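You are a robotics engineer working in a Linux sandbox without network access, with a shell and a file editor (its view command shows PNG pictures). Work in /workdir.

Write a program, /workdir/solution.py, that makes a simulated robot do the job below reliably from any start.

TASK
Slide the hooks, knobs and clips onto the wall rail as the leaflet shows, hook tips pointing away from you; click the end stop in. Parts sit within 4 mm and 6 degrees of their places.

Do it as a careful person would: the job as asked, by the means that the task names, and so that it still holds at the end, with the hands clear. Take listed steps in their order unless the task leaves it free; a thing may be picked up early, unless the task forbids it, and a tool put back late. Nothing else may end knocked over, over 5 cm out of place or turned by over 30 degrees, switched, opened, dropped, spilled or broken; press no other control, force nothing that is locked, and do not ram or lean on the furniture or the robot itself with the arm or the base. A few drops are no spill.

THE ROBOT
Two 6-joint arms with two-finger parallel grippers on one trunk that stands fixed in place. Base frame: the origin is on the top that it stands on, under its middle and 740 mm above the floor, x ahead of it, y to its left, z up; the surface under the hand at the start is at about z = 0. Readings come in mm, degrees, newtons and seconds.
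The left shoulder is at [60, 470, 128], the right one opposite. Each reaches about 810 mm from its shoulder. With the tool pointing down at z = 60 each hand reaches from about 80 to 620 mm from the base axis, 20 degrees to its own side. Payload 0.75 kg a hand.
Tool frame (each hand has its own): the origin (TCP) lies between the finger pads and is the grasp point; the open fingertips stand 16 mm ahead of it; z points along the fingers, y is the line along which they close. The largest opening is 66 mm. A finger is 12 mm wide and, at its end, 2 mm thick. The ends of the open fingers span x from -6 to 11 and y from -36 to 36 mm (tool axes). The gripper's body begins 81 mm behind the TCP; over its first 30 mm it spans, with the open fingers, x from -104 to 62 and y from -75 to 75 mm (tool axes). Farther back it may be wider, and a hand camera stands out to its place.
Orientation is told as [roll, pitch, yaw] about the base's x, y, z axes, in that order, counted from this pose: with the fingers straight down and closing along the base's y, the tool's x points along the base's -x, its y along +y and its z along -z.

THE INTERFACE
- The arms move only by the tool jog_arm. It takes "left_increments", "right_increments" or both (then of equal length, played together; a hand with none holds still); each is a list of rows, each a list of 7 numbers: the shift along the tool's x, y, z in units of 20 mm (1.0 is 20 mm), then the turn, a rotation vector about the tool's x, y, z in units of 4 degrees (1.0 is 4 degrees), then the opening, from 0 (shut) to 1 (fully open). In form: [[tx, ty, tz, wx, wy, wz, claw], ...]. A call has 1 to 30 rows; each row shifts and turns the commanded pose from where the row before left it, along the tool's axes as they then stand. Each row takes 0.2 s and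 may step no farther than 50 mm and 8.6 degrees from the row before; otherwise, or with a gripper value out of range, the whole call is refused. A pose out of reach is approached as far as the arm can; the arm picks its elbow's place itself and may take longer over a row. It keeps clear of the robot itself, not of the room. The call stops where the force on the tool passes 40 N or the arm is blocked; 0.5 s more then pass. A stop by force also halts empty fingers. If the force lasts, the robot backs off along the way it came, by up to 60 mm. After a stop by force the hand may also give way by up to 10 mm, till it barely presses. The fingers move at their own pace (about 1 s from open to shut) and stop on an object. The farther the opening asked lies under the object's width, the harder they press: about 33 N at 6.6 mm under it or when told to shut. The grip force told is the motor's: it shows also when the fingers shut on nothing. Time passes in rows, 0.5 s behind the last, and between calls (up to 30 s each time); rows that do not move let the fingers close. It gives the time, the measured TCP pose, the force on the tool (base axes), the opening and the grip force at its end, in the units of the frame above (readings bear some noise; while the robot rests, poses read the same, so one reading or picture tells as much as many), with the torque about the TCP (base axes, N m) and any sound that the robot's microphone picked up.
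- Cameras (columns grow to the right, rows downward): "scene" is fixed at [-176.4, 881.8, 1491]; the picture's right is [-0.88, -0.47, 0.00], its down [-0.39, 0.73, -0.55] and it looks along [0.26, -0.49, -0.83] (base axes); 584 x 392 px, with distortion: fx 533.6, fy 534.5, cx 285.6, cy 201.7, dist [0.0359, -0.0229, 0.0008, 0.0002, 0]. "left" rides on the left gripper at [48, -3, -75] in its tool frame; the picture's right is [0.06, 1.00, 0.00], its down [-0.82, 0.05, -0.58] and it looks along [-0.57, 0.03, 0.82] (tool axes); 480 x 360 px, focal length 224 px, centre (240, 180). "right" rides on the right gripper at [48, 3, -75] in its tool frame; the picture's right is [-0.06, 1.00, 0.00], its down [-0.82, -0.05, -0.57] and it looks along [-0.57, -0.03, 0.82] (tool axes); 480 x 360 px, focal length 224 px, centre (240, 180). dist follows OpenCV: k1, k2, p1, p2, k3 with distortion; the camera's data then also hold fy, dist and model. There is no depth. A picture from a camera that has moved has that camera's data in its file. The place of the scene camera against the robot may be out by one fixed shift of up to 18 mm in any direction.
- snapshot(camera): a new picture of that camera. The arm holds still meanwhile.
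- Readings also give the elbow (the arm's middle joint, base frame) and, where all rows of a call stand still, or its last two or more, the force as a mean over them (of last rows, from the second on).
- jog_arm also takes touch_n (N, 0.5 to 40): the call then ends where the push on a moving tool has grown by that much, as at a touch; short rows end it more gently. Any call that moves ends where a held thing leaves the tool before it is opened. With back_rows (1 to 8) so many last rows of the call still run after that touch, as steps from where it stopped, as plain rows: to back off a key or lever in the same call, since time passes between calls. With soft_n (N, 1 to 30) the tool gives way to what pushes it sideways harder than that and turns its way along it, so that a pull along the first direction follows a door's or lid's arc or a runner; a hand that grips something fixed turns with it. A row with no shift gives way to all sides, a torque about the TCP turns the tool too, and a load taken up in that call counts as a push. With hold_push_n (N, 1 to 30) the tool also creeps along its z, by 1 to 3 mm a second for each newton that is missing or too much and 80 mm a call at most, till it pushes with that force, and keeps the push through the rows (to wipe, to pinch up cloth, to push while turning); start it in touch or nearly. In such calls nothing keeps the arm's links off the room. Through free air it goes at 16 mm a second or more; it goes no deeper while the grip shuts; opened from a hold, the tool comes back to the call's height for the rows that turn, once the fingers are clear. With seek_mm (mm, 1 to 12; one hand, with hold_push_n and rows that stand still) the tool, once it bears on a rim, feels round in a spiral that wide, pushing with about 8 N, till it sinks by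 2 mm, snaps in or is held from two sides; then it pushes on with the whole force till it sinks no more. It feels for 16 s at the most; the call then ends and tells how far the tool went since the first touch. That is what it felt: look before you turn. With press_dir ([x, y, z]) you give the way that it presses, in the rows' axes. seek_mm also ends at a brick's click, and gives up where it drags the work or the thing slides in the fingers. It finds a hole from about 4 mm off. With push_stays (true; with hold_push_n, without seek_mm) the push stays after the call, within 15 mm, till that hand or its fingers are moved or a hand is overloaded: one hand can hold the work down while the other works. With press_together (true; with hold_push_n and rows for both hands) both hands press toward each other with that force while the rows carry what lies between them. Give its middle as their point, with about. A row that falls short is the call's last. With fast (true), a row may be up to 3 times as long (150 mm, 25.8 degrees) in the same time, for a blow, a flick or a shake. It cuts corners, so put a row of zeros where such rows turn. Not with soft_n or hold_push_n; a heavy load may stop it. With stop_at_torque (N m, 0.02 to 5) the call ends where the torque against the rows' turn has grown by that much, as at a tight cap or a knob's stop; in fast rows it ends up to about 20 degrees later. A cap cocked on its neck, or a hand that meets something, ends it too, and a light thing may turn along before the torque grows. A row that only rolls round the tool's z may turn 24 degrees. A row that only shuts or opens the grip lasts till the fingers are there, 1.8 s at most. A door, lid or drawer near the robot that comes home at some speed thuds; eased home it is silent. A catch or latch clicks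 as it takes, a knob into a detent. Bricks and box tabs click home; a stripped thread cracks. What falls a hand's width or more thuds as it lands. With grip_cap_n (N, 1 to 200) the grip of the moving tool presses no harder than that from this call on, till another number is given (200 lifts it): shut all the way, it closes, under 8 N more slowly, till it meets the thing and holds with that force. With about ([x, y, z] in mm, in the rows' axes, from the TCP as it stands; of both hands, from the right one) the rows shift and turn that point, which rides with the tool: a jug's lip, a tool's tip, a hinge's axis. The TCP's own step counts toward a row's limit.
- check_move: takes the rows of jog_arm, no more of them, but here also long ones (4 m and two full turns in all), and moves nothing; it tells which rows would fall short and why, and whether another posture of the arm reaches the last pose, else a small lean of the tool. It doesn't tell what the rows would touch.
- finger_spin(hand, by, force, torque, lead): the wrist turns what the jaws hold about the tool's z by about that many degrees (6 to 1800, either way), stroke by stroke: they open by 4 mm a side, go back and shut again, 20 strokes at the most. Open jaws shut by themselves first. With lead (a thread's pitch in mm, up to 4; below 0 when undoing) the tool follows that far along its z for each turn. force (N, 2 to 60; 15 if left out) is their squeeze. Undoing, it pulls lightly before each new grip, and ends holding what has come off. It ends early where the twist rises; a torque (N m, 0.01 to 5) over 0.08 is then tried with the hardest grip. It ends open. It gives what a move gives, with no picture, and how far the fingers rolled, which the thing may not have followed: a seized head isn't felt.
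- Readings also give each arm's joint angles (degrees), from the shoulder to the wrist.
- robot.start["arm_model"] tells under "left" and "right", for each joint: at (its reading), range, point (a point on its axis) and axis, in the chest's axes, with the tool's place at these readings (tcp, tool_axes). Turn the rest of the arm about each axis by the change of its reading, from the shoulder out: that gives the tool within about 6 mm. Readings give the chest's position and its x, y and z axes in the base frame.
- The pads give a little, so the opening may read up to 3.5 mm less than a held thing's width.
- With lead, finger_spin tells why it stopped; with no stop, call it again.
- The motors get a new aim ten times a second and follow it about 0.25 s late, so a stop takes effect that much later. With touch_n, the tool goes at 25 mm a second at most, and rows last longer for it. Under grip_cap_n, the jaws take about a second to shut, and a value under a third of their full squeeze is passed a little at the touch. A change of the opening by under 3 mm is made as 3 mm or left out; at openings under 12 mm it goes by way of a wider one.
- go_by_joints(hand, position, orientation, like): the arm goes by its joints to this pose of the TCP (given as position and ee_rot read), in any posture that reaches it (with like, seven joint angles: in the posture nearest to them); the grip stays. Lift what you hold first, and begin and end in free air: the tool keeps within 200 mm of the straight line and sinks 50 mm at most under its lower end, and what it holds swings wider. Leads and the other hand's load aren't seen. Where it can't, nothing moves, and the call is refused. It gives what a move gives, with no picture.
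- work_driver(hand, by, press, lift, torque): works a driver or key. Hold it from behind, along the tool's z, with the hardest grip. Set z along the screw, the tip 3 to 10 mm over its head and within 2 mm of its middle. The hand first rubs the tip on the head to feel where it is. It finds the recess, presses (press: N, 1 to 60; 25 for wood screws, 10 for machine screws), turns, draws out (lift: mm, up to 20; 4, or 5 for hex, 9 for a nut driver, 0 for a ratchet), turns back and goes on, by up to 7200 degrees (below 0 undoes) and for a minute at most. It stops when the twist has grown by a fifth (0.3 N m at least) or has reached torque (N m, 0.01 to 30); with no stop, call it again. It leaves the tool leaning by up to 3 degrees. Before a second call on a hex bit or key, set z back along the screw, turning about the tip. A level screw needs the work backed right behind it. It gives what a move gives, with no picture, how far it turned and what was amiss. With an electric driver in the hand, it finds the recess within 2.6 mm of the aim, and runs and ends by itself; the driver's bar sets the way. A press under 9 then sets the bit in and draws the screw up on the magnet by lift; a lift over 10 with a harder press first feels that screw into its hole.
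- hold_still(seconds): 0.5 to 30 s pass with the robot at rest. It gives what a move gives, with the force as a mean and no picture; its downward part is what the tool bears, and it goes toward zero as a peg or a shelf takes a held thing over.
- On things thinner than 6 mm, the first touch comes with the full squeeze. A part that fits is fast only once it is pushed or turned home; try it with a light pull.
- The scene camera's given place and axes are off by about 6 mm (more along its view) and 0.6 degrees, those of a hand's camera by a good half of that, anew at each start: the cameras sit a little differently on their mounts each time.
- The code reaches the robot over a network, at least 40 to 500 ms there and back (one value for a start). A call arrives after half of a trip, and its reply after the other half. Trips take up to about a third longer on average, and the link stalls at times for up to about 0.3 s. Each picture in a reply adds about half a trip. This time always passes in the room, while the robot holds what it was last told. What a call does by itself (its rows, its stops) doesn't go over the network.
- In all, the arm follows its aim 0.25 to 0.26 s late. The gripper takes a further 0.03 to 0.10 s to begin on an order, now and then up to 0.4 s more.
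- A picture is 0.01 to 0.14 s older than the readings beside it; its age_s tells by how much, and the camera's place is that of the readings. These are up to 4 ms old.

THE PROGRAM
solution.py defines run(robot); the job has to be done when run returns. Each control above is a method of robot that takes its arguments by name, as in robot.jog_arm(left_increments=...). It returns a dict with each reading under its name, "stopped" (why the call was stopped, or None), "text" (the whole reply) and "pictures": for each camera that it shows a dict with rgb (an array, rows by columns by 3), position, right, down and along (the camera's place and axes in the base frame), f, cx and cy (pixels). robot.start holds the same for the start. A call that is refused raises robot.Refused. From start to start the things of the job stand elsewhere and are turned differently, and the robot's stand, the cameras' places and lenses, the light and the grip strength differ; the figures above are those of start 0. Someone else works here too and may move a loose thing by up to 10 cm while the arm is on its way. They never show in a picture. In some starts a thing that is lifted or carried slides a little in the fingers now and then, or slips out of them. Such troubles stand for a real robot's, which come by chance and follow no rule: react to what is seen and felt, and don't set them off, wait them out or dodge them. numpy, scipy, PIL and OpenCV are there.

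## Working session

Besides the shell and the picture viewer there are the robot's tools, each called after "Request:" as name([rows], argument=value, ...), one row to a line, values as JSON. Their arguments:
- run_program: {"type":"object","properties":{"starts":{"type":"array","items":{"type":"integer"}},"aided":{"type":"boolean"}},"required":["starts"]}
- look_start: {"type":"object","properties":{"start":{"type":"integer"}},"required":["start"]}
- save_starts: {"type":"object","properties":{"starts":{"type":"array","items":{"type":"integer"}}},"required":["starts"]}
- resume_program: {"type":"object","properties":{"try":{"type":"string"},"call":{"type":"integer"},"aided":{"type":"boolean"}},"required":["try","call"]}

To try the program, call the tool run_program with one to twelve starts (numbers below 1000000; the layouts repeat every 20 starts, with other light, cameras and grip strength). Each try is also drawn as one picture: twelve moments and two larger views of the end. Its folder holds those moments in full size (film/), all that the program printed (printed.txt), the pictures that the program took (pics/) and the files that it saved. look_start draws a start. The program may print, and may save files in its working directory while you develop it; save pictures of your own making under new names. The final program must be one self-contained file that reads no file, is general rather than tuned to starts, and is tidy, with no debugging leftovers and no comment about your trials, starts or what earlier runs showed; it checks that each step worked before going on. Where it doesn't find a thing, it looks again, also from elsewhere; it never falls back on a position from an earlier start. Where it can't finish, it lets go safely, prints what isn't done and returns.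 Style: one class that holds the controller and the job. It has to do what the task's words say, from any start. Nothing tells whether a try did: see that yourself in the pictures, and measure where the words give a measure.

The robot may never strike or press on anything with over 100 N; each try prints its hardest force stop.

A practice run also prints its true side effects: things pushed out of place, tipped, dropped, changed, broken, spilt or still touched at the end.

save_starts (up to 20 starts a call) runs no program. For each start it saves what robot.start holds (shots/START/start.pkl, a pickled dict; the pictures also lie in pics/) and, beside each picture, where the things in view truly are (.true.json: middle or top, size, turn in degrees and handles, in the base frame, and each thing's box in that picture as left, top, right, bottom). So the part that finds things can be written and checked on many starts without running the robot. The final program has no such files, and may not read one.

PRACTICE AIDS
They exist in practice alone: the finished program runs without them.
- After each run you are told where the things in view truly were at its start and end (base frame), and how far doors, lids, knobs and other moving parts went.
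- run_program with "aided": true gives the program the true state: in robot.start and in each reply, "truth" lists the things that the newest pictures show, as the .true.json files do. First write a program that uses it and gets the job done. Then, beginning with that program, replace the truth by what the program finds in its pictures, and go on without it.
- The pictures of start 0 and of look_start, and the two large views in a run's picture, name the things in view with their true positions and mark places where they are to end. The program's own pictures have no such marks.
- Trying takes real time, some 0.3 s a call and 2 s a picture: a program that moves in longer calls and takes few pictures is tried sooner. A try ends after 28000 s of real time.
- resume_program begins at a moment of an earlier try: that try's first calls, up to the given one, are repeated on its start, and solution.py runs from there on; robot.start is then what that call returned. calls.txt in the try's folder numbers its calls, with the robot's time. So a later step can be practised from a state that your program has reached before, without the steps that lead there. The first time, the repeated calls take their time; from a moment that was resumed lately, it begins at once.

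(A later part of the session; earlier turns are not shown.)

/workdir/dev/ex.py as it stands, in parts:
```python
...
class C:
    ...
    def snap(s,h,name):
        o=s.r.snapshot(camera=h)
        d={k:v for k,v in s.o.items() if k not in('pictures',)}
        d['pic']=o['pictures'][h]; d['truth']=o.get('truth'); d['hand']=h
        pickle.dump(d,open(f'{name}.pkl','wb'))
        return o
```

```bash
cd /workdir; head -42 runs/003_start0/printed.txt; cat > dev/show.py <<'EOF'
import sys,pickle,cv2,numpy as np
def show(files,cols=2,s=2,rot=True,out='/workdir/z.png'):
    ims=[]
    for f in files:
        im=pickle.load(open(f,'rb'))['pic']['rgb'][:,:,::-1] if f.endswith('pkl') else cv2.imread(f)
        im=np.ascontiguousarray(im[::-1,::-1] if rot else im)
        im=cv2.resize(im,(int(480*s),int(360*s)),interpolation=cv2.INTER_CUBIC)
        cv2.putText(im,f.split('/')[-1],(5,20),0,0.6,(0,255,255),2); ims.append(im)
    while len(ims)%cols: ims.append(ims[0]*0)
    cv2.imwrite(out,np.vstack([np.hstack(ims[i:i+cols]) for i in range(0,len(ims),cols)]))
if __name__=='__main__':
    show(sys.argv[3:],int(sys.argv[1]),float(sys.argv[2]))
EOF
cd runs/003_start0; python3 ../../dev/show.py 2 2 leaf?.pkl
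```

```text
left cmd [300. 420. 280.] [0, 0, 0] -> [303.2, 418.2, 276.5] [0.1, 0.6, -0.2] [2.3, -0.1, 1.7] 66.1 None t 1.4
right cmd [470.   0. 170.] [0, -15, 0] -> [381.4, -34.3, 217.4] [0.1, -4.3, 0.3] [-1.1, -1.5, -1.0] 66.1 None t 2.5
right cmd [480. 110. 130.] [0, -15, 0] -> [382.3, -34.0, 212.6] [-0.4, -4.0, 0.2] [-0.3, -1.4, -0.4] 66.1 None t 3.6
right cmd [480.  30. 110.] [0, -15, 0] -> [380.7, -112.2, 183.4] [-1.2, -3.3, 0.2] [2.8, 4.0, 1.4] 66.1 None t 5.4
right cmd [470. -30. 110.] [0, -15, 0] -> [371.9, -172.8, 191.1] [-0.9, -3.4, 0.1] [2.3, 2.7, 1.5] 66.1 None t 6.9
right cmd [375. -60. 150.] [0, 0, 0] -> [291.7, -203.6, 248.1] [-0.6, 10.8, 0.0] [2.2, 2.8, 1.5] 66.1 None t 8.8
right cmd [375. -60. 150.] [0, 0, 90] -> [286.1, -202.7, 249.2] [11.2, 0.5, 89.9] [0.7, 1.4, -0.1] 66.1 None t 12.5
right cmd [375. -50. 150.] [0, -25, 90] -> [285.8, -195.1, 249.8] [12.5, -23.6, 84.9] [3.0, 2.1, 1.3] 66.1 None t 14.2
right cmd [375. -40.  68.] [0, -25, 90] -> [270.7, -187.8, 178.1] [11.6, -24.6, 85.0] [1.1, -0.3, 0.4] 66.1 None t 15.6
right cmd [375. -50. 130.] [0, 0, 90] -> [279.9, -196.4, 234.3] [10.6, -0.5, 90.1] [-2.0, -3.0, -0.6] 66.1 None t 17.5
right cmd [ 470. -200.  140.] [0, 0, 90] -> [373.6, -343.6, 227.7] [10.7, -0.6, 90.1] [-2.9, -2.0, -2.2] 66.1 None t 20.1
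right cmd [ 470. -200.   70.] [0, 0, 90] -> [364.6, -344.5, 159.6] [10.9, -0.4, 89.8] [1.4, -0.2, 1.0] 66.1 None t 21.3
right cmd [ 470. -220.   80.] [0, -35, 90] -> [367.0, -363.9, 164.5] [13.3, -34.3, 82.4] [2.0, 0.6, 0.8] 66.1 None t 23.4
right cmd [ 470. -220.   55.] [0, -35, 90] -> [362.7, -363.4, 149.1] [12.7, -34.8, 83.0] [0.7, 1.0, 1.0] 66.1 None t 24.2
right cmd [ 387. -290.  130.] [0, -35, 90] -> [294.6, -435.4, 225.6] [14.8, -35.3, 81.4] [-0.4, 0.8, -0.9] 66.1 None t 26.3
right cmd [ 387. -255.   55.] [0, -35, 90] -> [280.2, -402.7, 158.4] [14.1, -34.8, 81.9] [2.1, -0.4, 0.6] 66.1 None t 27.8
right cmd [ 387. -290.  130.] [0, -35, 90] -> [290.4, -435.4, 229.5] [13.5, -35.2, 82.4] [-0.9, 1.3, -1.3] 66.1 None t 29.5
right cmd [ 290. -290.  130.] [0, -35, 90] -> [200.9, -434.5, 249.7] [13.1, -35.1, 82.4] [1.5, -1.1, 1.2] 66.1 None t 30.9
right cmd [ 290. -255.   55.] [0, -35, 90] -> [183.3, -401.6, 177.6] [13.3, -34.9, 82.4] [1.5, -0.3, 0.7] 66.1 None t 32.4
right cmd [ 290. -290.  130.] [0, -35, 90] -> [194.4, -434.0, 247.2] [13.1, -35.1, 82.3] [-0.2, 1.6, -1.7] 66.1 None t 34.1
right cmd [ 290. -245.  140.] [0, 0, 90] -> [197.6, -390.9, 259.1] [10.5, -0.9, 89.8] [-2.0, -0.6, -2.8] 66.1 None t 35.9
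right cmd [ 290. -245.   60.] [0, 0, 90] -> [186.5, -390.2, 182.2] [10.8, -0.4, 90.1] [1.9, 1.6, 1.9] 66.1 None t 37.4
right cmd [ 290. -245.  140.] [0, 0, 90] -> [197.3, -390.5, 256.7] [10.4, -0.6, 90.0] [-1.8, 0.5, -1.9] 66.1 None t 39.0
right cmd [ 292. -170.  140.] [0, 0, 90] -> [199.4, -319.6, 259.5] [10.7, 0.0, 89.9] [-0.7, -1.1, -1.4] 66.1 None t 40.5
right cmd [ 292. -170.   60.] [0, 0, 90] -> [188.6, -314.8, 183.3] [10.8, 0.1, 90.1] [2.5, 2.4, 0.2] 66.1 None t 42.0
right cmd [ 292. -170.  140.] [0, 0, 90] -> [196.7, -315.5, 258.1] [10.3, -0.3, 90.0] [-1.7, -0.9, -3.4] 66.1 None t 43.6
right cmd [ 292. -170.  140.] [0, 0, 0] -> [200.9, -316.8, 259.3] [0.2, 10.5, 0.4] [-2.3, -0.7, -2.3] 66.1 None t 47.3
right cmd [ 292. -170.   60.] [0, 0, 0] -> [188.9, -314.8, 181.3] [-0.1, 10.8, 0.1] [1.3, 1.9, 1.1] 66.1 None t 48.8
right cmd [ 292. -170.  140.] [0, 0, 0] -> [201.5, -316.2, 258.0] [0.4, 10.4, 0.0] [-2.0, -1.0, -2.0] 66.1 None t 50.4
right cmd [ 260. -170.  140.] [0, -35, 0] -> [169.5, -313.9, 266.3] [0.4, -24.3, -0.1] [-0.2, 1.5, 1.6] 66.1 None t 52.3
right cmd [ 280. -170.   55.] [0, -35, 0] -> [174.6, -312.9, 182.4] [0.6, -24.6, 0.0] [-0.2, 0.9, 0.9] 66.1 None t 53.8
right cmd [ 260. -170.  160.] [0, -35, 0] -> [173.7, -317.5, 281.9] [0.4, -24.6, -0.1] [0.7, -1.7, -2.7] 66.1 None t 55.7
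right cmd [375. -60. 160.] [0, -30, 0] -> [281.6, -208.3, 263.6] [-0.1, -19.6, 0.2] [-1.1, -2.5, -1.5] 66.1 None t 57.8
right cmd [385. -55.  62.] [0, -30, 0] -> [279.7, -201.8, 172.0] [0.5, -19.5, -0.2] [1.0, 0.7, 2.6] 66.1 None t 59.2
right cmd [ 350. -100.  200.] [0, 0, 0] -> [267.6, -244.9, 304.8] [0.2, 10.2, 0.2] [-1.5, -1.9, -1.7] 66.1 None t 61.3
right cmd [ 300. -300.  200.] [0, 0, 0] -> [223.7, -444.0, 317.2] [0.8, 10.5, 0.5] [1.6, 0.9, 2.0] 66.1 None t 63.8
left cmd [310. 320. 160.] [0, 0, 0] -> [310.6, 319.5, 166.0] [-0.4, -0.5, -0.1] [0.9, -0.2, 2.5] 66.1 None t 65.9
left cmd [310. 320.  95.] [0, 0, 0] -> [310.5, 318.8, 100.7] [-0.3, -0.5, -0.1] [0.4, 0.0, 2.2] 66.1 None t 67.4
left cmd [270. 320. 120.] [0, -35, 0] -> [271.4, 318.3, 119.8] [0.4, -35.1, -0.1] [1.6, -2.0, 0.0] 66.1 None t 69.7
left cmd [275. 320.  65.] [0, -35, 0] -> [277.3, 318.6, 69.1] [-0.5, -35.7, 0.4] [-0.8, -0.2, 0.5] 66.1 None t 70.9
left cmd [270. 320. 150.] [0, -35, 0] -> [269.3, 321.9, 143.5] [1.0, -34.9, -0.5] [0.5, -0.1, -1.9] 66.1 None t 72.7
left cmd [310. 320. 150.] [0, 0, 90] -> [309.4, 320.0, 151.0] [-0.5, -0.3, 89.1] [-1.8, 1.1, -0.9] 66.1 None t 76.6
```

View /workdir/z.png

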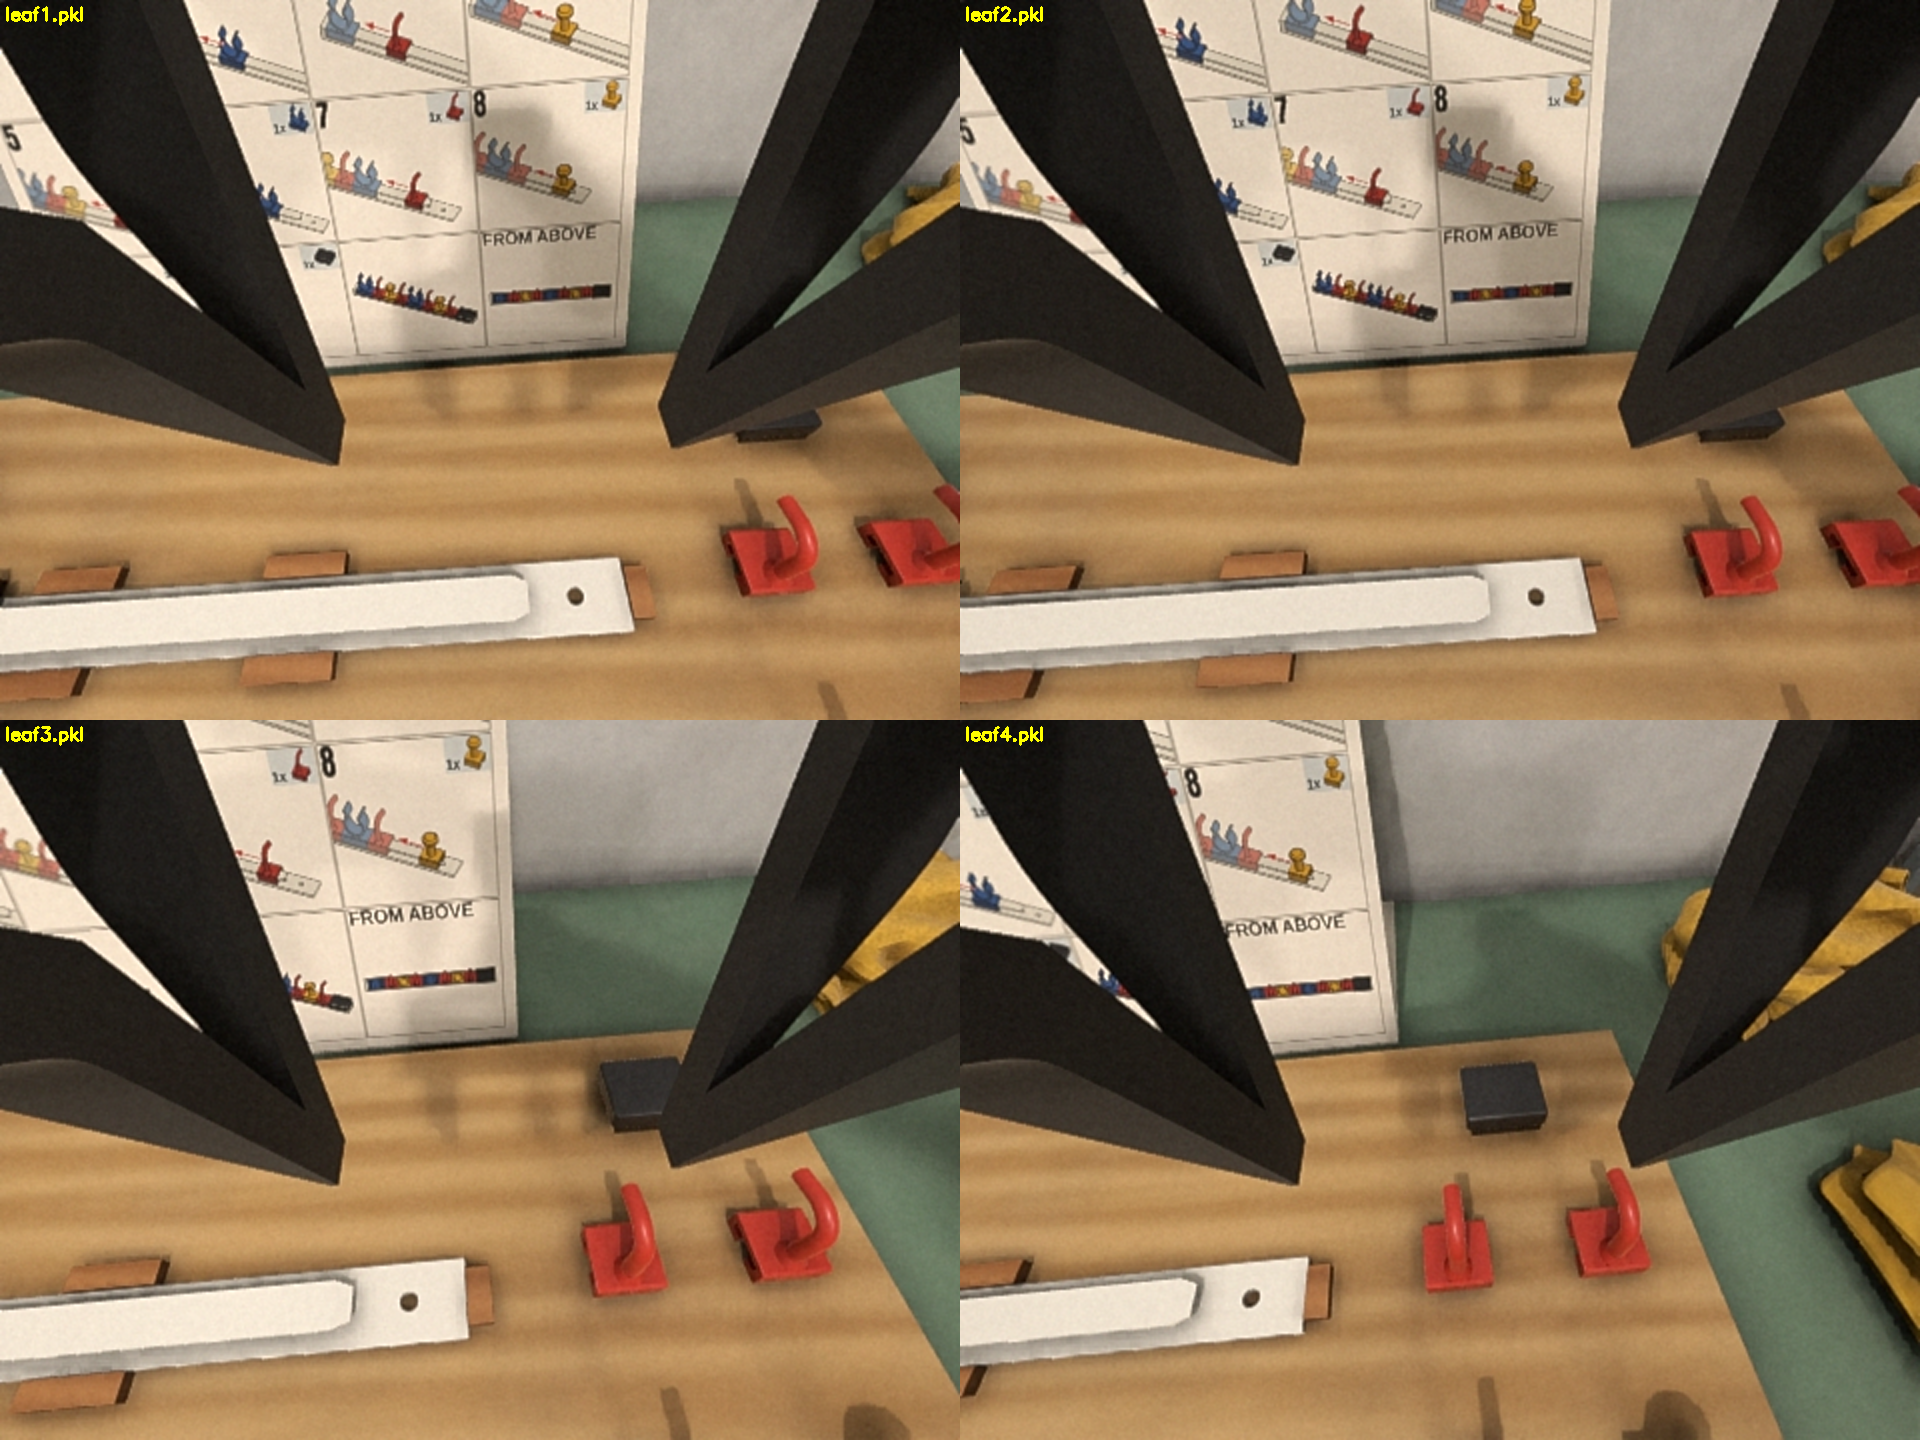

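```bash
cd /workdir/runs/003_start0; python3 ../../dev/show.py 3 1.35 clip?.pkl end?.pkl; python3 -c "
import pickle
print(pickle.load(open('leaf1.pkl','rb'))['text'])"
```

```text
clock: 2.5
left_position: [302.5, 418.7, 276.4]
left_ee_rot: [0.1, 0.6, -0.2]
left_force: [2.0, -0.8, 2.2]
left_ft_torque: [0.01, 0.08, 0.02]
left_opening: 66.1
left_finger_force: 0.1
left_joint angles: [11.9, -20.0, 0.0, 101.2, 0.1, 99.5, 11.7]
left_elbow: [15.1, 479.9, 430.0]
right_position: [381.4, -34.3, 217.4]
right_ee_rot: [0.1, -4.3, 0.3]
right_force: [-1.1, -1.5, -1.0]
right_ft_torque: [0.08, -0.04, 0.0]
right_opening: 66.1
right_finger_force: 0.0
right_joint angles: [54.8, 48.8, 0.0, 14.4, -3.8, 114.3, 52.9]
right_elbow: [212.9, -254.0, 281.1]
right hand out of reach, approached as far as the arm can: row 2 (row 2: the arm is stretched; short by 7.0 mm and 1.0 degrees)
right joints allow a turn about the tool's z of: [120.0, -220.0]
chest position: [-0.1, 0.1, 127.9]
chest axes: [[1.0, 0.0, 0.0], [0.0, 1.0, 0.0], [0.0, 0.0, 1.0]]
```

View /workdir/z.png

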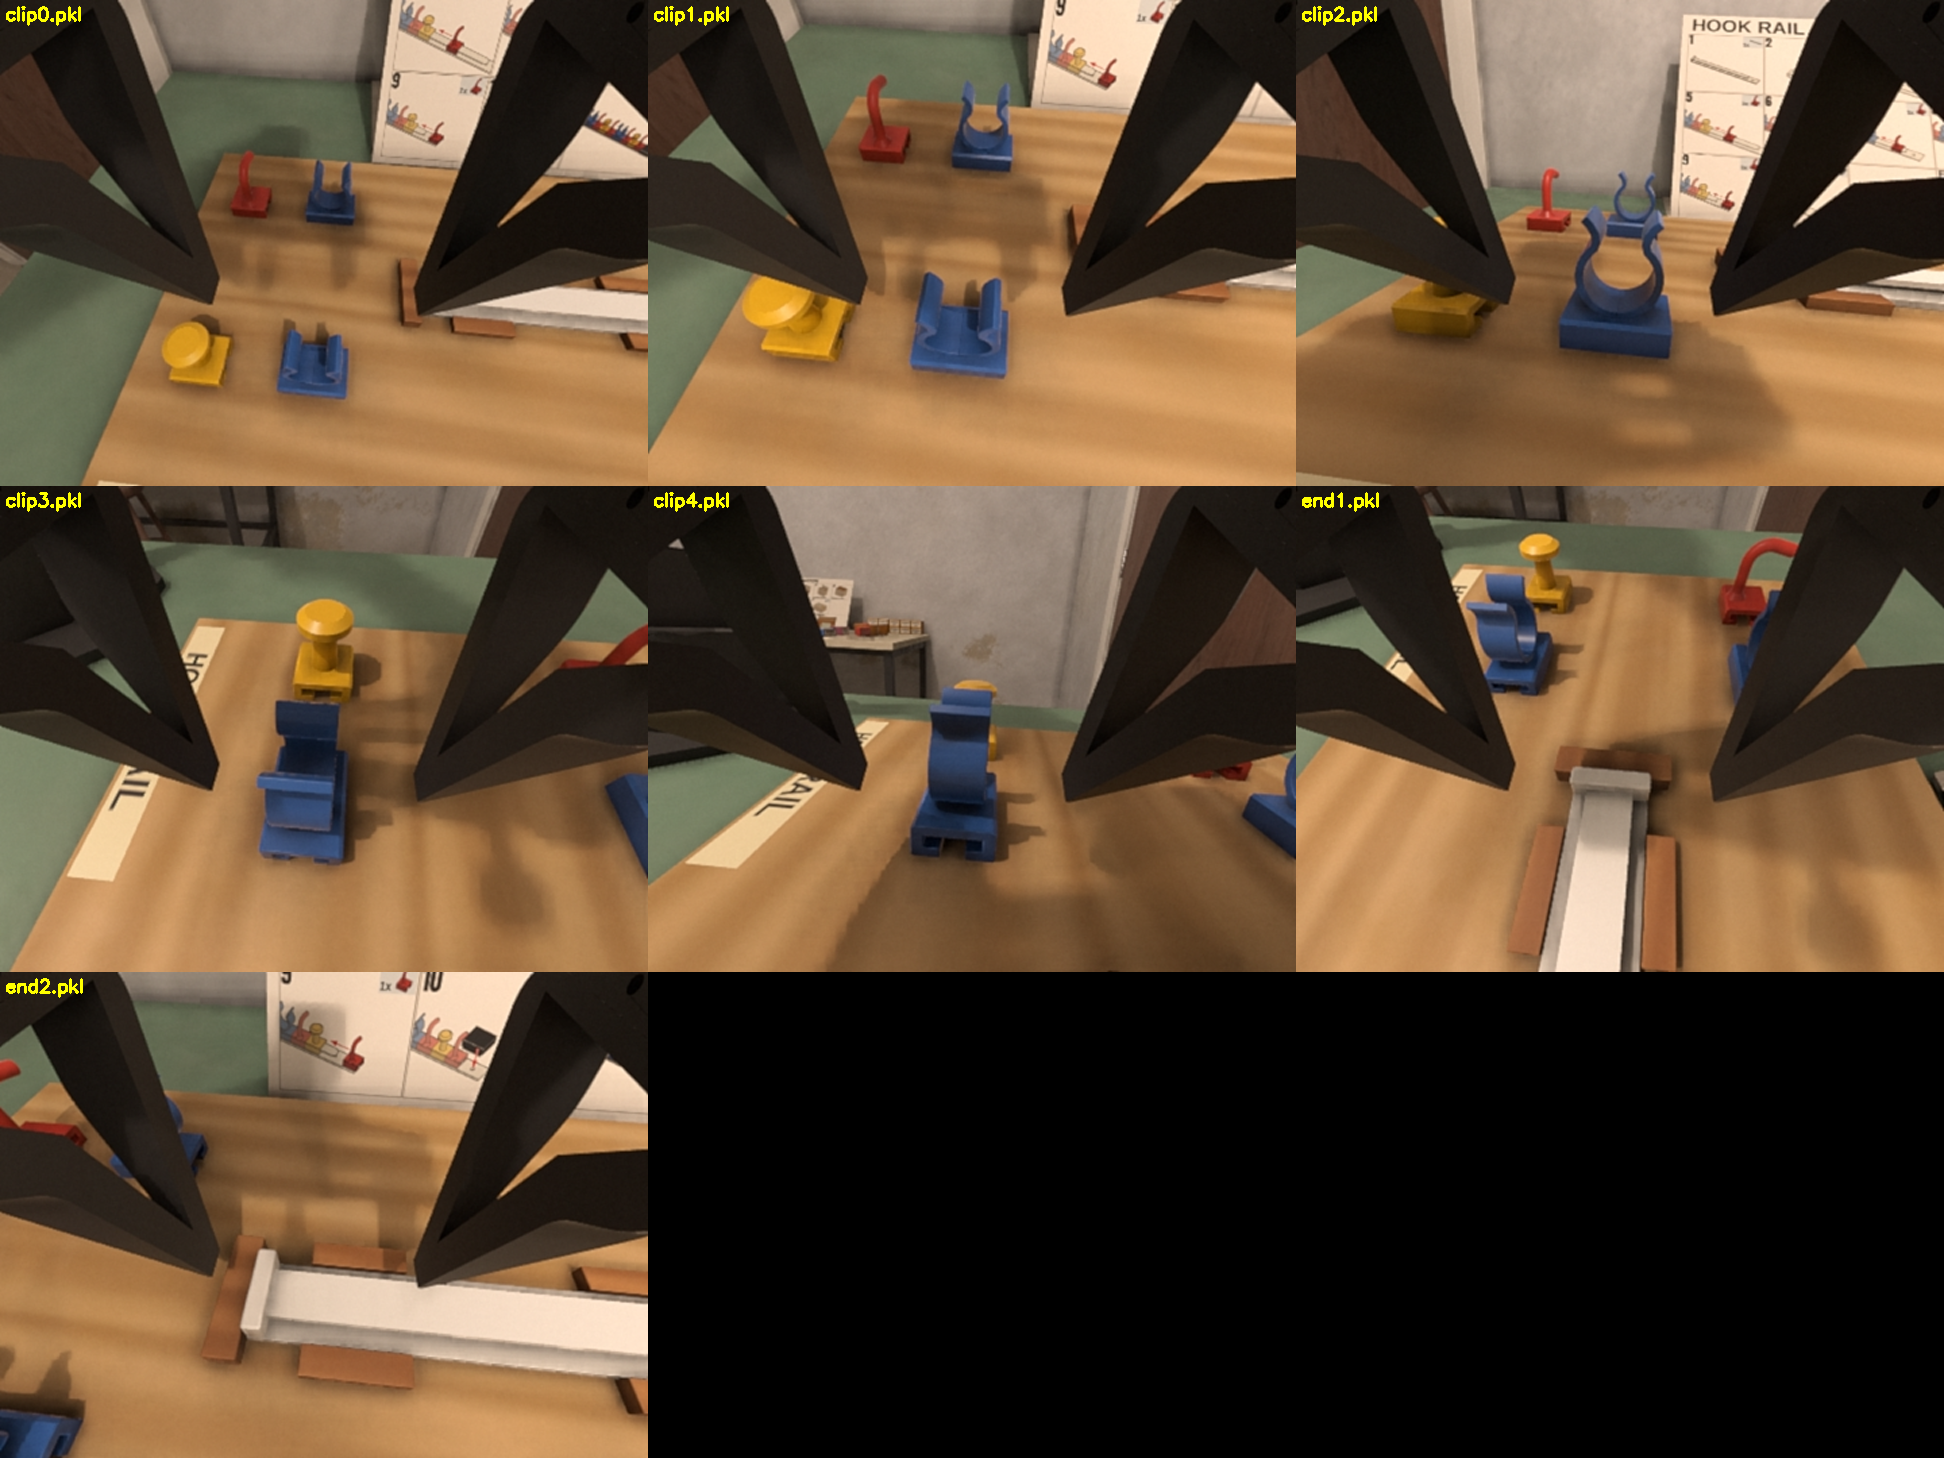

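```bash
cd /workdir; cat > dev/kin.py <<'EOF'
import numpy as np
from scipy.spatial.transform import Rotation as Rot
R0=np.diag([-1.,1,-1])
def rpy(r): return Rot.from_euler('xyz',r,degrees=True).as_matrix()@R0
IDX=[0,1,3,4,5,6]
class Kin:
    def __init__(s,start,h):
        m=start['arm_model'][h]; c=np.array(start['chest position'])
        s.at=np.array(m['at'])[IDX]; s.pt=np.array(m['point'])[IDX]+[0,0,128.]; s.ax=np.array(m['axis'])[IDX]
        s.ax/=np.linalg.norm(s.ax,axis=1)[:,None]
        s.rng=np.array(m['range'])[IDX]
        s.p=np.array(m['tcp'])+[0,0,128.]; s.R=Rot.from_matrix(np.array(m['tool_axes']).T).as_matrix()
    def fk(s,q,jac=False):
        R=np.eye(3);t=np.zeros(3);A=[];P=[]
        for i in range(6):
            A.append(R@s.ax[i]);P.append(R@s.pt[i]+t)
            Q=Rot.from_rotvec(s.ax[i]*np.radians(q[i]-s.at[i])).as_matrix()
            t=t+R@(s.pt[i]-Q@s.pt[i]);R=R@Q
        p=R@s.p+t;R=R@s.R
        if not jac: return p,R
        A=np.array(A);P=np.array(P)
        return p,R,np.vstack([np.cross(A,p-P).T,A.T])
    def ik(s,p,R,q):
        q=np.array(q,float)
        for it in range(60):
            a,B,J=s.fk(q,True)
            e=np.r_[p-a,200*Rot.from_matrix(R@B.T).as_rotvec()]
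            if np.linalg.norm(e)<1e-3: break
            J[3:]*=200
            d=np.degrees(np.linalg.solve(J.T@J+25*np.eye(6),J.T@e))
            q=np.clip(q+d*min(1,20/np.abs(d).max()),s.rng[:,0],s.rng[:,1])
        return q,np.linalg.norm(e)
EOF
python3 -c "
import sys;sys.path.insert(0,'dev')
from kin import *
import pickle,glob
st=pickle.load(open('shots/0/start.pkl','rb'))
K={h:Kin(st,h) for h in('left','right')}
np.set_printoptions(precision=2,suppress=True)
for f in sorted(glob.glob('runs/003_start0/*.pkl')):
    d=pickle.load(open(f,'rb'));h=d['hand']
    p,R=K[h].fk(np.array(d[h+'_joint angles'])[IDX])
    print(f[-9:],p-d[h+'_position'],Rot.from_matrix(R@rpy(d[h+'_ee_rot']).T).as_rotvec(degrees=True))
for h in K:
    print(h,K[h].fk(np.zeros(6)))
    print(np.linalg.norm(np.diff(np.vstack([K[h].pt,K[h].p]),axis=0),axis=1))
"
```

```text
clip0.pkl [-0.13 -0.3   0.1 ] [ 0.01 -0.02 -0.03]
clip1.pkl [-0.23  0.32 -0.29] [0.04 0.02 0.05]
clip2.pkl [ 0.52 -0.21  0.34] [-0.04 -0.04 -0.02]
clip3.pkl [ 0.04 -0.17  0.14] [-0.04 -0.13 -0.02]
clip4.pkl [-0.04  0.28  0.17] [0.04 0.02 0.03]
/end1.pkl [0.18 0.27 0.12] [ 0.01 -0.02 -0.01]
/end2.pkl [-0.08 -0.18  0.22] [-0.07  0.01  0.02]
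hook1.pkl [-0.31  0.36 -0.07] [0.05 0.01 0.03]
hook2.pkl [ 0.19 -0.03  0.37] [ 0.06 -0.13  0.04]
hook3.pkl [0.08 0.11 0.13] [ 0.02 -0.04 -0.03]
hook4.pkl [-0.12 -0.18 -0.43] [-0.14  0.05 -0.  ]
knob1.pkl [-0.16 -0.07 -0.57] [-0.01  0.13  0.05]
knob2.pkl [ 0.24  0.42 -0.09] [ 0.07 -0.07 -0.02]
leaf1.pkl [ 0.52 -0.43 -0.54] [-0.12  0.02 -0.1 ]
leaf2.pkl [ 0.2  -0.34  0.03] [-0.06 -0.05 -0.05]
leaf3.pkl [-0.16 -0.35  0.39] [ 0.03 -0.09 -0.02]
leaf4.pkl [ 0.14 -0.03 -0.11] [ 0.05 -0.03 -0.  ]
rail1.pkl [ 0.15 -0.24 -0.23] [ 0.05  0.02 -0.06]
rail2.pkl [-0.02  0.25 -0.18] [ 0.02  0.01 -0.05]
rail3.pkl [-0.22  0.25 -0.04] [ 0.01 -0.01  0.05]
stop1.pkl [-0.11  0.45 -0.15] [0.02 0.07 0.12]
stop2.pkl [ 0.18 -0.39 -0.07] [-0.04 -0.04 -0.05]
left (array([119.49, 470.03, 927.96]), array([[ 1.,  0., -0.],
       [-0.,  1., -0.],
       [ 0.,  0.,  1.]]))
[ 48.   305.91 200.05 100.04 104.81  95.  ]
right (array([ 119.55, -470.1 ,  927.75]), array([[ 1., -0., -0.],
       [ 0.,  1.,  0.],
       [ 0., -0.,  1.]]))
[ 48.   305.87 199.98 100.02 104.71  95.01]
```

```bash
cd /workdir; cat > solution.py <<'EOF'
import sys; sys.path.insert(0,'/workdir/dev')
from ex import *
from kin import *
def run(robot):
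    c=C(robot); h='right'
    K=Kin(robot.start,h); q=[K.at]
    go0=c.go
    def go(hh,p,r=None,**k):
        if hh=='right':
            q[0],e=K.ik(np.array(p,float),rpy(r),q[0])
            if e>0.5 or q[0][2]<18: print('UNREACH',p,r,q[0],e); return
        go0(hh,p,r,**k)
    c.go=go
    c.go('left',[300,420,280],[0,0,0])
    c.go(h,[375,-70,110],[0,0,0])
    c.go(h,[375,-70,110],[0,0,90])
    c.go(h,[375,-60,100],[0,-30,90])
    c.go(h,[375,-40,62],[0,-35,90]); c.snap(h,'rail1')
    c.go(h,[375,-70,120],[0,0,90]); c.snap(h,'rail2')
    c.go(h,[470,-200,140],[0,0,90])
    c.go(h,[470,-200,65],[0,0,90]); c.snap(h,'stop1')
    c.go(h,[470,-220,80],[0,-35,90]);
    c.go(h,[470,-215,50],[0,-45,90]); c.snap(h,'stop2')
    c.go(h,[470,-220,130],[0,-35,90]);
    c.go(h,[387,-290,130],[0,-35,90]);
    c.go(h,[387,-255,50],[0,-45,90]); c.snap(h,'hook1')
    c.go(h,[387,-290,130],[0,-35,90]);
    c.go(h,[290,-290,130],[0,-35,90]);
    c.go(h,[290,-255,50],[0,-45,90]); c.snap(h,'knob1')
    c.go(h,[290,-290,130],[0,-35,90]);
    c.go(h,[290,-245,140],[0,0,90]);
    c.go(h,[290,-245,55],[0,0,90]); c.snap(h,'knob2')
    c.go(h,[290,-245,140],[0,0,90]);
    c.go(h,[292,-170,140],[0,0,90]);
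    c.go(h,[292,-170,55],[0,0,90]); c.snap(h,'hook2')
    c.go(h,[292,-170,140],[0,0,90]);
    c.go(h,[292,-170,140],[0,0,0]);
    c.go(h,[292,-170,55],[0,0,0]); c.snap(h,'hook3')
    c.go(h,[292,-170,140],[0,0,0]);
    c.go(h,[260,-170,140],[0,-35,0]);
    c.go(h,[280,-170,50],[0,-45,0]); c.snap(h,'hook4')
    c.go(h,[260,-170,140],[0,-35,0]);
    c.go(h,[375,-60,120],[0,-35,0]);
    c.go(h,[385,-50,62],[0,-45,0]); c.snap(h,'rail3')
    c.go(h,[385,-50,110],[0,-35,0]);
    c.go(h,[480,-40,70],[0,-35,0]); c.snap(h,'leaf1')
    c.go(h,[470,-10,60],[0,-35,20]); c.snap(h,'leaf2')
    c.go(h,[440,-100,130],[0,-20,0]);
    c.go(h,[475,-207,130],[0,0,0]);
    c.go(h,[475,-207,60],[0,0,0]); c.snap(h,'stop3')
    c.go(h,[475,-207,38],[0,0,0]);
    c.go(h,[475,-207,38],[0,0,0],g=0,hold=6); c.snap(h,'stop4')
    c.go(h,[475,-207,150],[0,0,0]);  c.snap(h,'stop5')
    c.go('left',[350,150,200],[0,0,0])
EOF
```

```text
(no output)
```

Request:
run_program(starts=[0], aided=true)

```text
start 0: the program ran to its end; ended at 73 s after 57 calls; force stops 0; side effects: rail stop is still touched; picture: runs/004_start0/film.png
truly, at the start (base frame, mm): broom clip middle [455.0, 320.0, 48.0], turned -90.0 degrees; sliding hook middle [292.0, -170.0, 47.0], turned -90.0 degrees; sliding knob middle [310.0, 395.0, 43.0], turned -90.0 degrees; sliding hook middle [387.0, -245.0, 47.0], turned -90.0 degrees; broom clip middle [310.0, 320.0, 48.0], turned -90.0 degrees; sliding hook middle [387.0, -170.0, 47.0], turned -90.0 degrees; sliding knob middle [290.0, -245.0, 43.0], turned -90.0 degrees; sliding hook middle [457.0, 395.0, 47.0], turned -90.0 degrees; end stop middle [475.0, -207.0, 30.0], turned -90.0 degrees; wall rail middle [375.0, 75.0, 31.0], turned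 -90.0 degrees; hook rail jig board middle [375.0, 75.0, 17.0], turned -90.0 degrees; hook rail leaflet middle [648.0, 68.0, 133.0], turned -90.0 degrees
truly, at the end (base frame, mm): broom clip middle [455.0, 320.0, 48.0], turned -90.0 degrees; sliding hook middle [292.0, -170.0, 47.0], turned -90.0 degrees; sliding knob middle [310.0, 395.0, 43.0], turned -90.0 degrees; sliding hook middle [387.0, -245.0, 47.0], turned -90.0 degrees; broom clip middle [310.0, 320.0, 48.0], turned -90.0 degrees; sliding hook middle [387.0, -170.0, 47.0], turned -90.0 degrees; sliding knob middle [290.0, -245.0, 43.0], turned -90.0 degrees; sliding hook middle [457.0, 395.0, 47.0], turned -90.0 degrees; end stop middle [472.0, -205.0, 124.0], turned -91.0 degrees; wall rail middle [375.0, 75.0, 31.0], turned -90.0 degrees; hook rail jig board middle [375.0, 75.0, 17.0], turned -90.0 degrees; yellow t-shirt middle [610.0, -466.0, 28.0], its own corners (two of the hem, then the upper outer ends) [[547.0, -448.0, 2.0], [576.0, -535.0, 2.0], [606.0, -562.0, 1.0], [566.0, -383.0, 1.0]], the middle of its top edge [710.0, -487.0, 2.0], 20% lying open; hook rail leaflet middle [648.0, 68.0, 133.0], turned -90.0 degrees; folded yellow t-shirt middle [325.0, -468.0, 10.0], turned -91.0 degrees; folded yellow t-shirt middle [315.0, -472.0, 31.0], turned -89.0 degrees
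66.1 None t 34.8
right cmd [ 292. -170.  140.] [0, 0, 90] -> [291.3, -172.1, 145.0] [-0.4, -0.7, 90.1] [-1.3, -2.2, -1.9] 66.1 None t 36.2
right cmd [ 292. -170.   55.] [0, 0, 90] -> [294.4, -168.5, 63.7] [-0.7, -1.0, 90.0] [0.4, 0.0, 1.6] 66.1 None t 37.7
right cmd [ 292. -170.  140.] [0, 0, 90] -> [291.3, -172.1, 130.0] [0.6, 0.7, 90.1] [0.2, -0.6, -1.3] 66.1 None t 39.4
right cmd [ 292. -170.  140.] [0, 0, 0] -> [291.9, -171.5, 134.7] [-0.7, 0.5, 0.3] [-0.4, -1.8, -1.7] 66.1 None t 43.1
right cmd [ 292. -170.   55.] [0, 0, 0] -> [294.8, -168.5, 66.2] [0.9, -0.7, 0.1] [0.8, 0.3, 1.4] 66.1 None t 44.5
right cmd [ 292. -170.  140.] [0, 0, 0] -> [289.1, -171.7, 131.3] [-0.8, 0.7, 0.1] [-0.3, -1.1, -2.4] 66.1 None t 46.2
right cmd [ 260. -170.  140.] [0, -35, 0] -> [261.4, -170.5, 136.6] [-0.1, -34.9, -0.1] [0.6, 3.1, 0.1] 66.1 None t 48.1
right cmd [ 280. -170.   50.] [0, -45, 0] -> [282.4, -169.2, 57.7] [1.7, -45.6, -1.7] [-0.2, 0.7, 1.3] 66.1 None t 49.6
right cmd [ 260. -170.  140.] [0, -35, 0] -> [262.0, -171.8, 133.0] [-0.9, -35.2, 1.0] [0.4, 1.1, -1.9] 66.1 None t 51.2
right cmd [375. -60. 120.] [0, -35, 0] -> [372.0, -62.8, 123.6] [0.7, -35.2, 0.0] [-1.3, -3.4, -1.6] 66.1 None t 53.3
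right cmd [385. -50.  62.] [0, -45, 0] -> [387.4, -48.6, 71.1] [1.5, -45.0, -1.3] [0.6, 1.0, 0.5] 66.1 None t 54.6
right cmd [385. -50. 110.] [0, -35, 0] -> [385.0, -52.7, 93.1] [-1.9, -34.6, 1.3] [0.0, -0.7, -1.7] 66.1 None t 55.9
right cmd [480. -40.  70.] [0, -35, 0] -> [477.6, -42.1, 73.6] [0.0, -34.9, -0.1] [-2.4, -3.8, -0.3] 66.1 None t 57.5
right cmd [470. -10.  60.] [0, -35, 20] -> [470.3, -10.9, 55.0] [-0.1, -34.4, 19.6] [2.0, 2.5, -0.1] 66.1 None t 59.4
right cmd [ 440. -100.  130.] [0, -20, 0] -> [439.3, -99.1, 115.1] [-1.1, -19.2, 0.8] [1.3, 1.6, -1.5] 66.1 None t 61.3
right cmd [ 475. -207.  130.] [0, 0, 0] -> [473.9, -208.3, 131.5] [0.6, -0.3, -0.2] [-3.9, -3.1, -1.4] 66.1 None t 62.9
right cmd [ 475. -207.   60.] [0, 0, 0] -> [476.2, -206.8, 66.5] [0.9, -0.5, -0.3] [0.9, 1.4, 1.8] 66.1 None t 64.2
right cmd [ 475. -207.   38.] [0, 0, 0] -> [477.2, -205.7, 44.3] [0.9, -0.5, -0.3] [1.1, -0.1, 1.3] 66.1 None t 65.3
right cmd [ 475. -207.   38.] [0, 0, 0] -> [477.4, -205.5, 42.9] [0.9, -0.6, -0.1] [3.0, -0.1, 8.9] 47.3 None t 67.8
right cmd [ 475. -207.  150.] [0, 0, 0] -> [473.9, -206.6, 133.8] [-0.4, 1.6, 0.2] [-0.3, -0.2, -2.5] 47.3 None t 69.7
left cmd [350. 150. 200.] [0, 0, 0] -> [351.4, 151.6, 198.7] [0.1, -0.2, -0.1] [-1.7, 2.4, -1.8] 66.1 None t 73.0
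```

```bash
cd /workdir/runs/004_start0; grep -n UNR printed.txt; python3 ../../dev/show.py 2 2 rail1.pkl rail3.pkl stop2.pkl hook1.pkl; cp ../../z.png ../../z1.png;  python3 ../../dev/show.py 3 1.35 knob?.pkl hook[234].pkl stop[134].pkl leaf1.pkl
```

```text
(no output)
```

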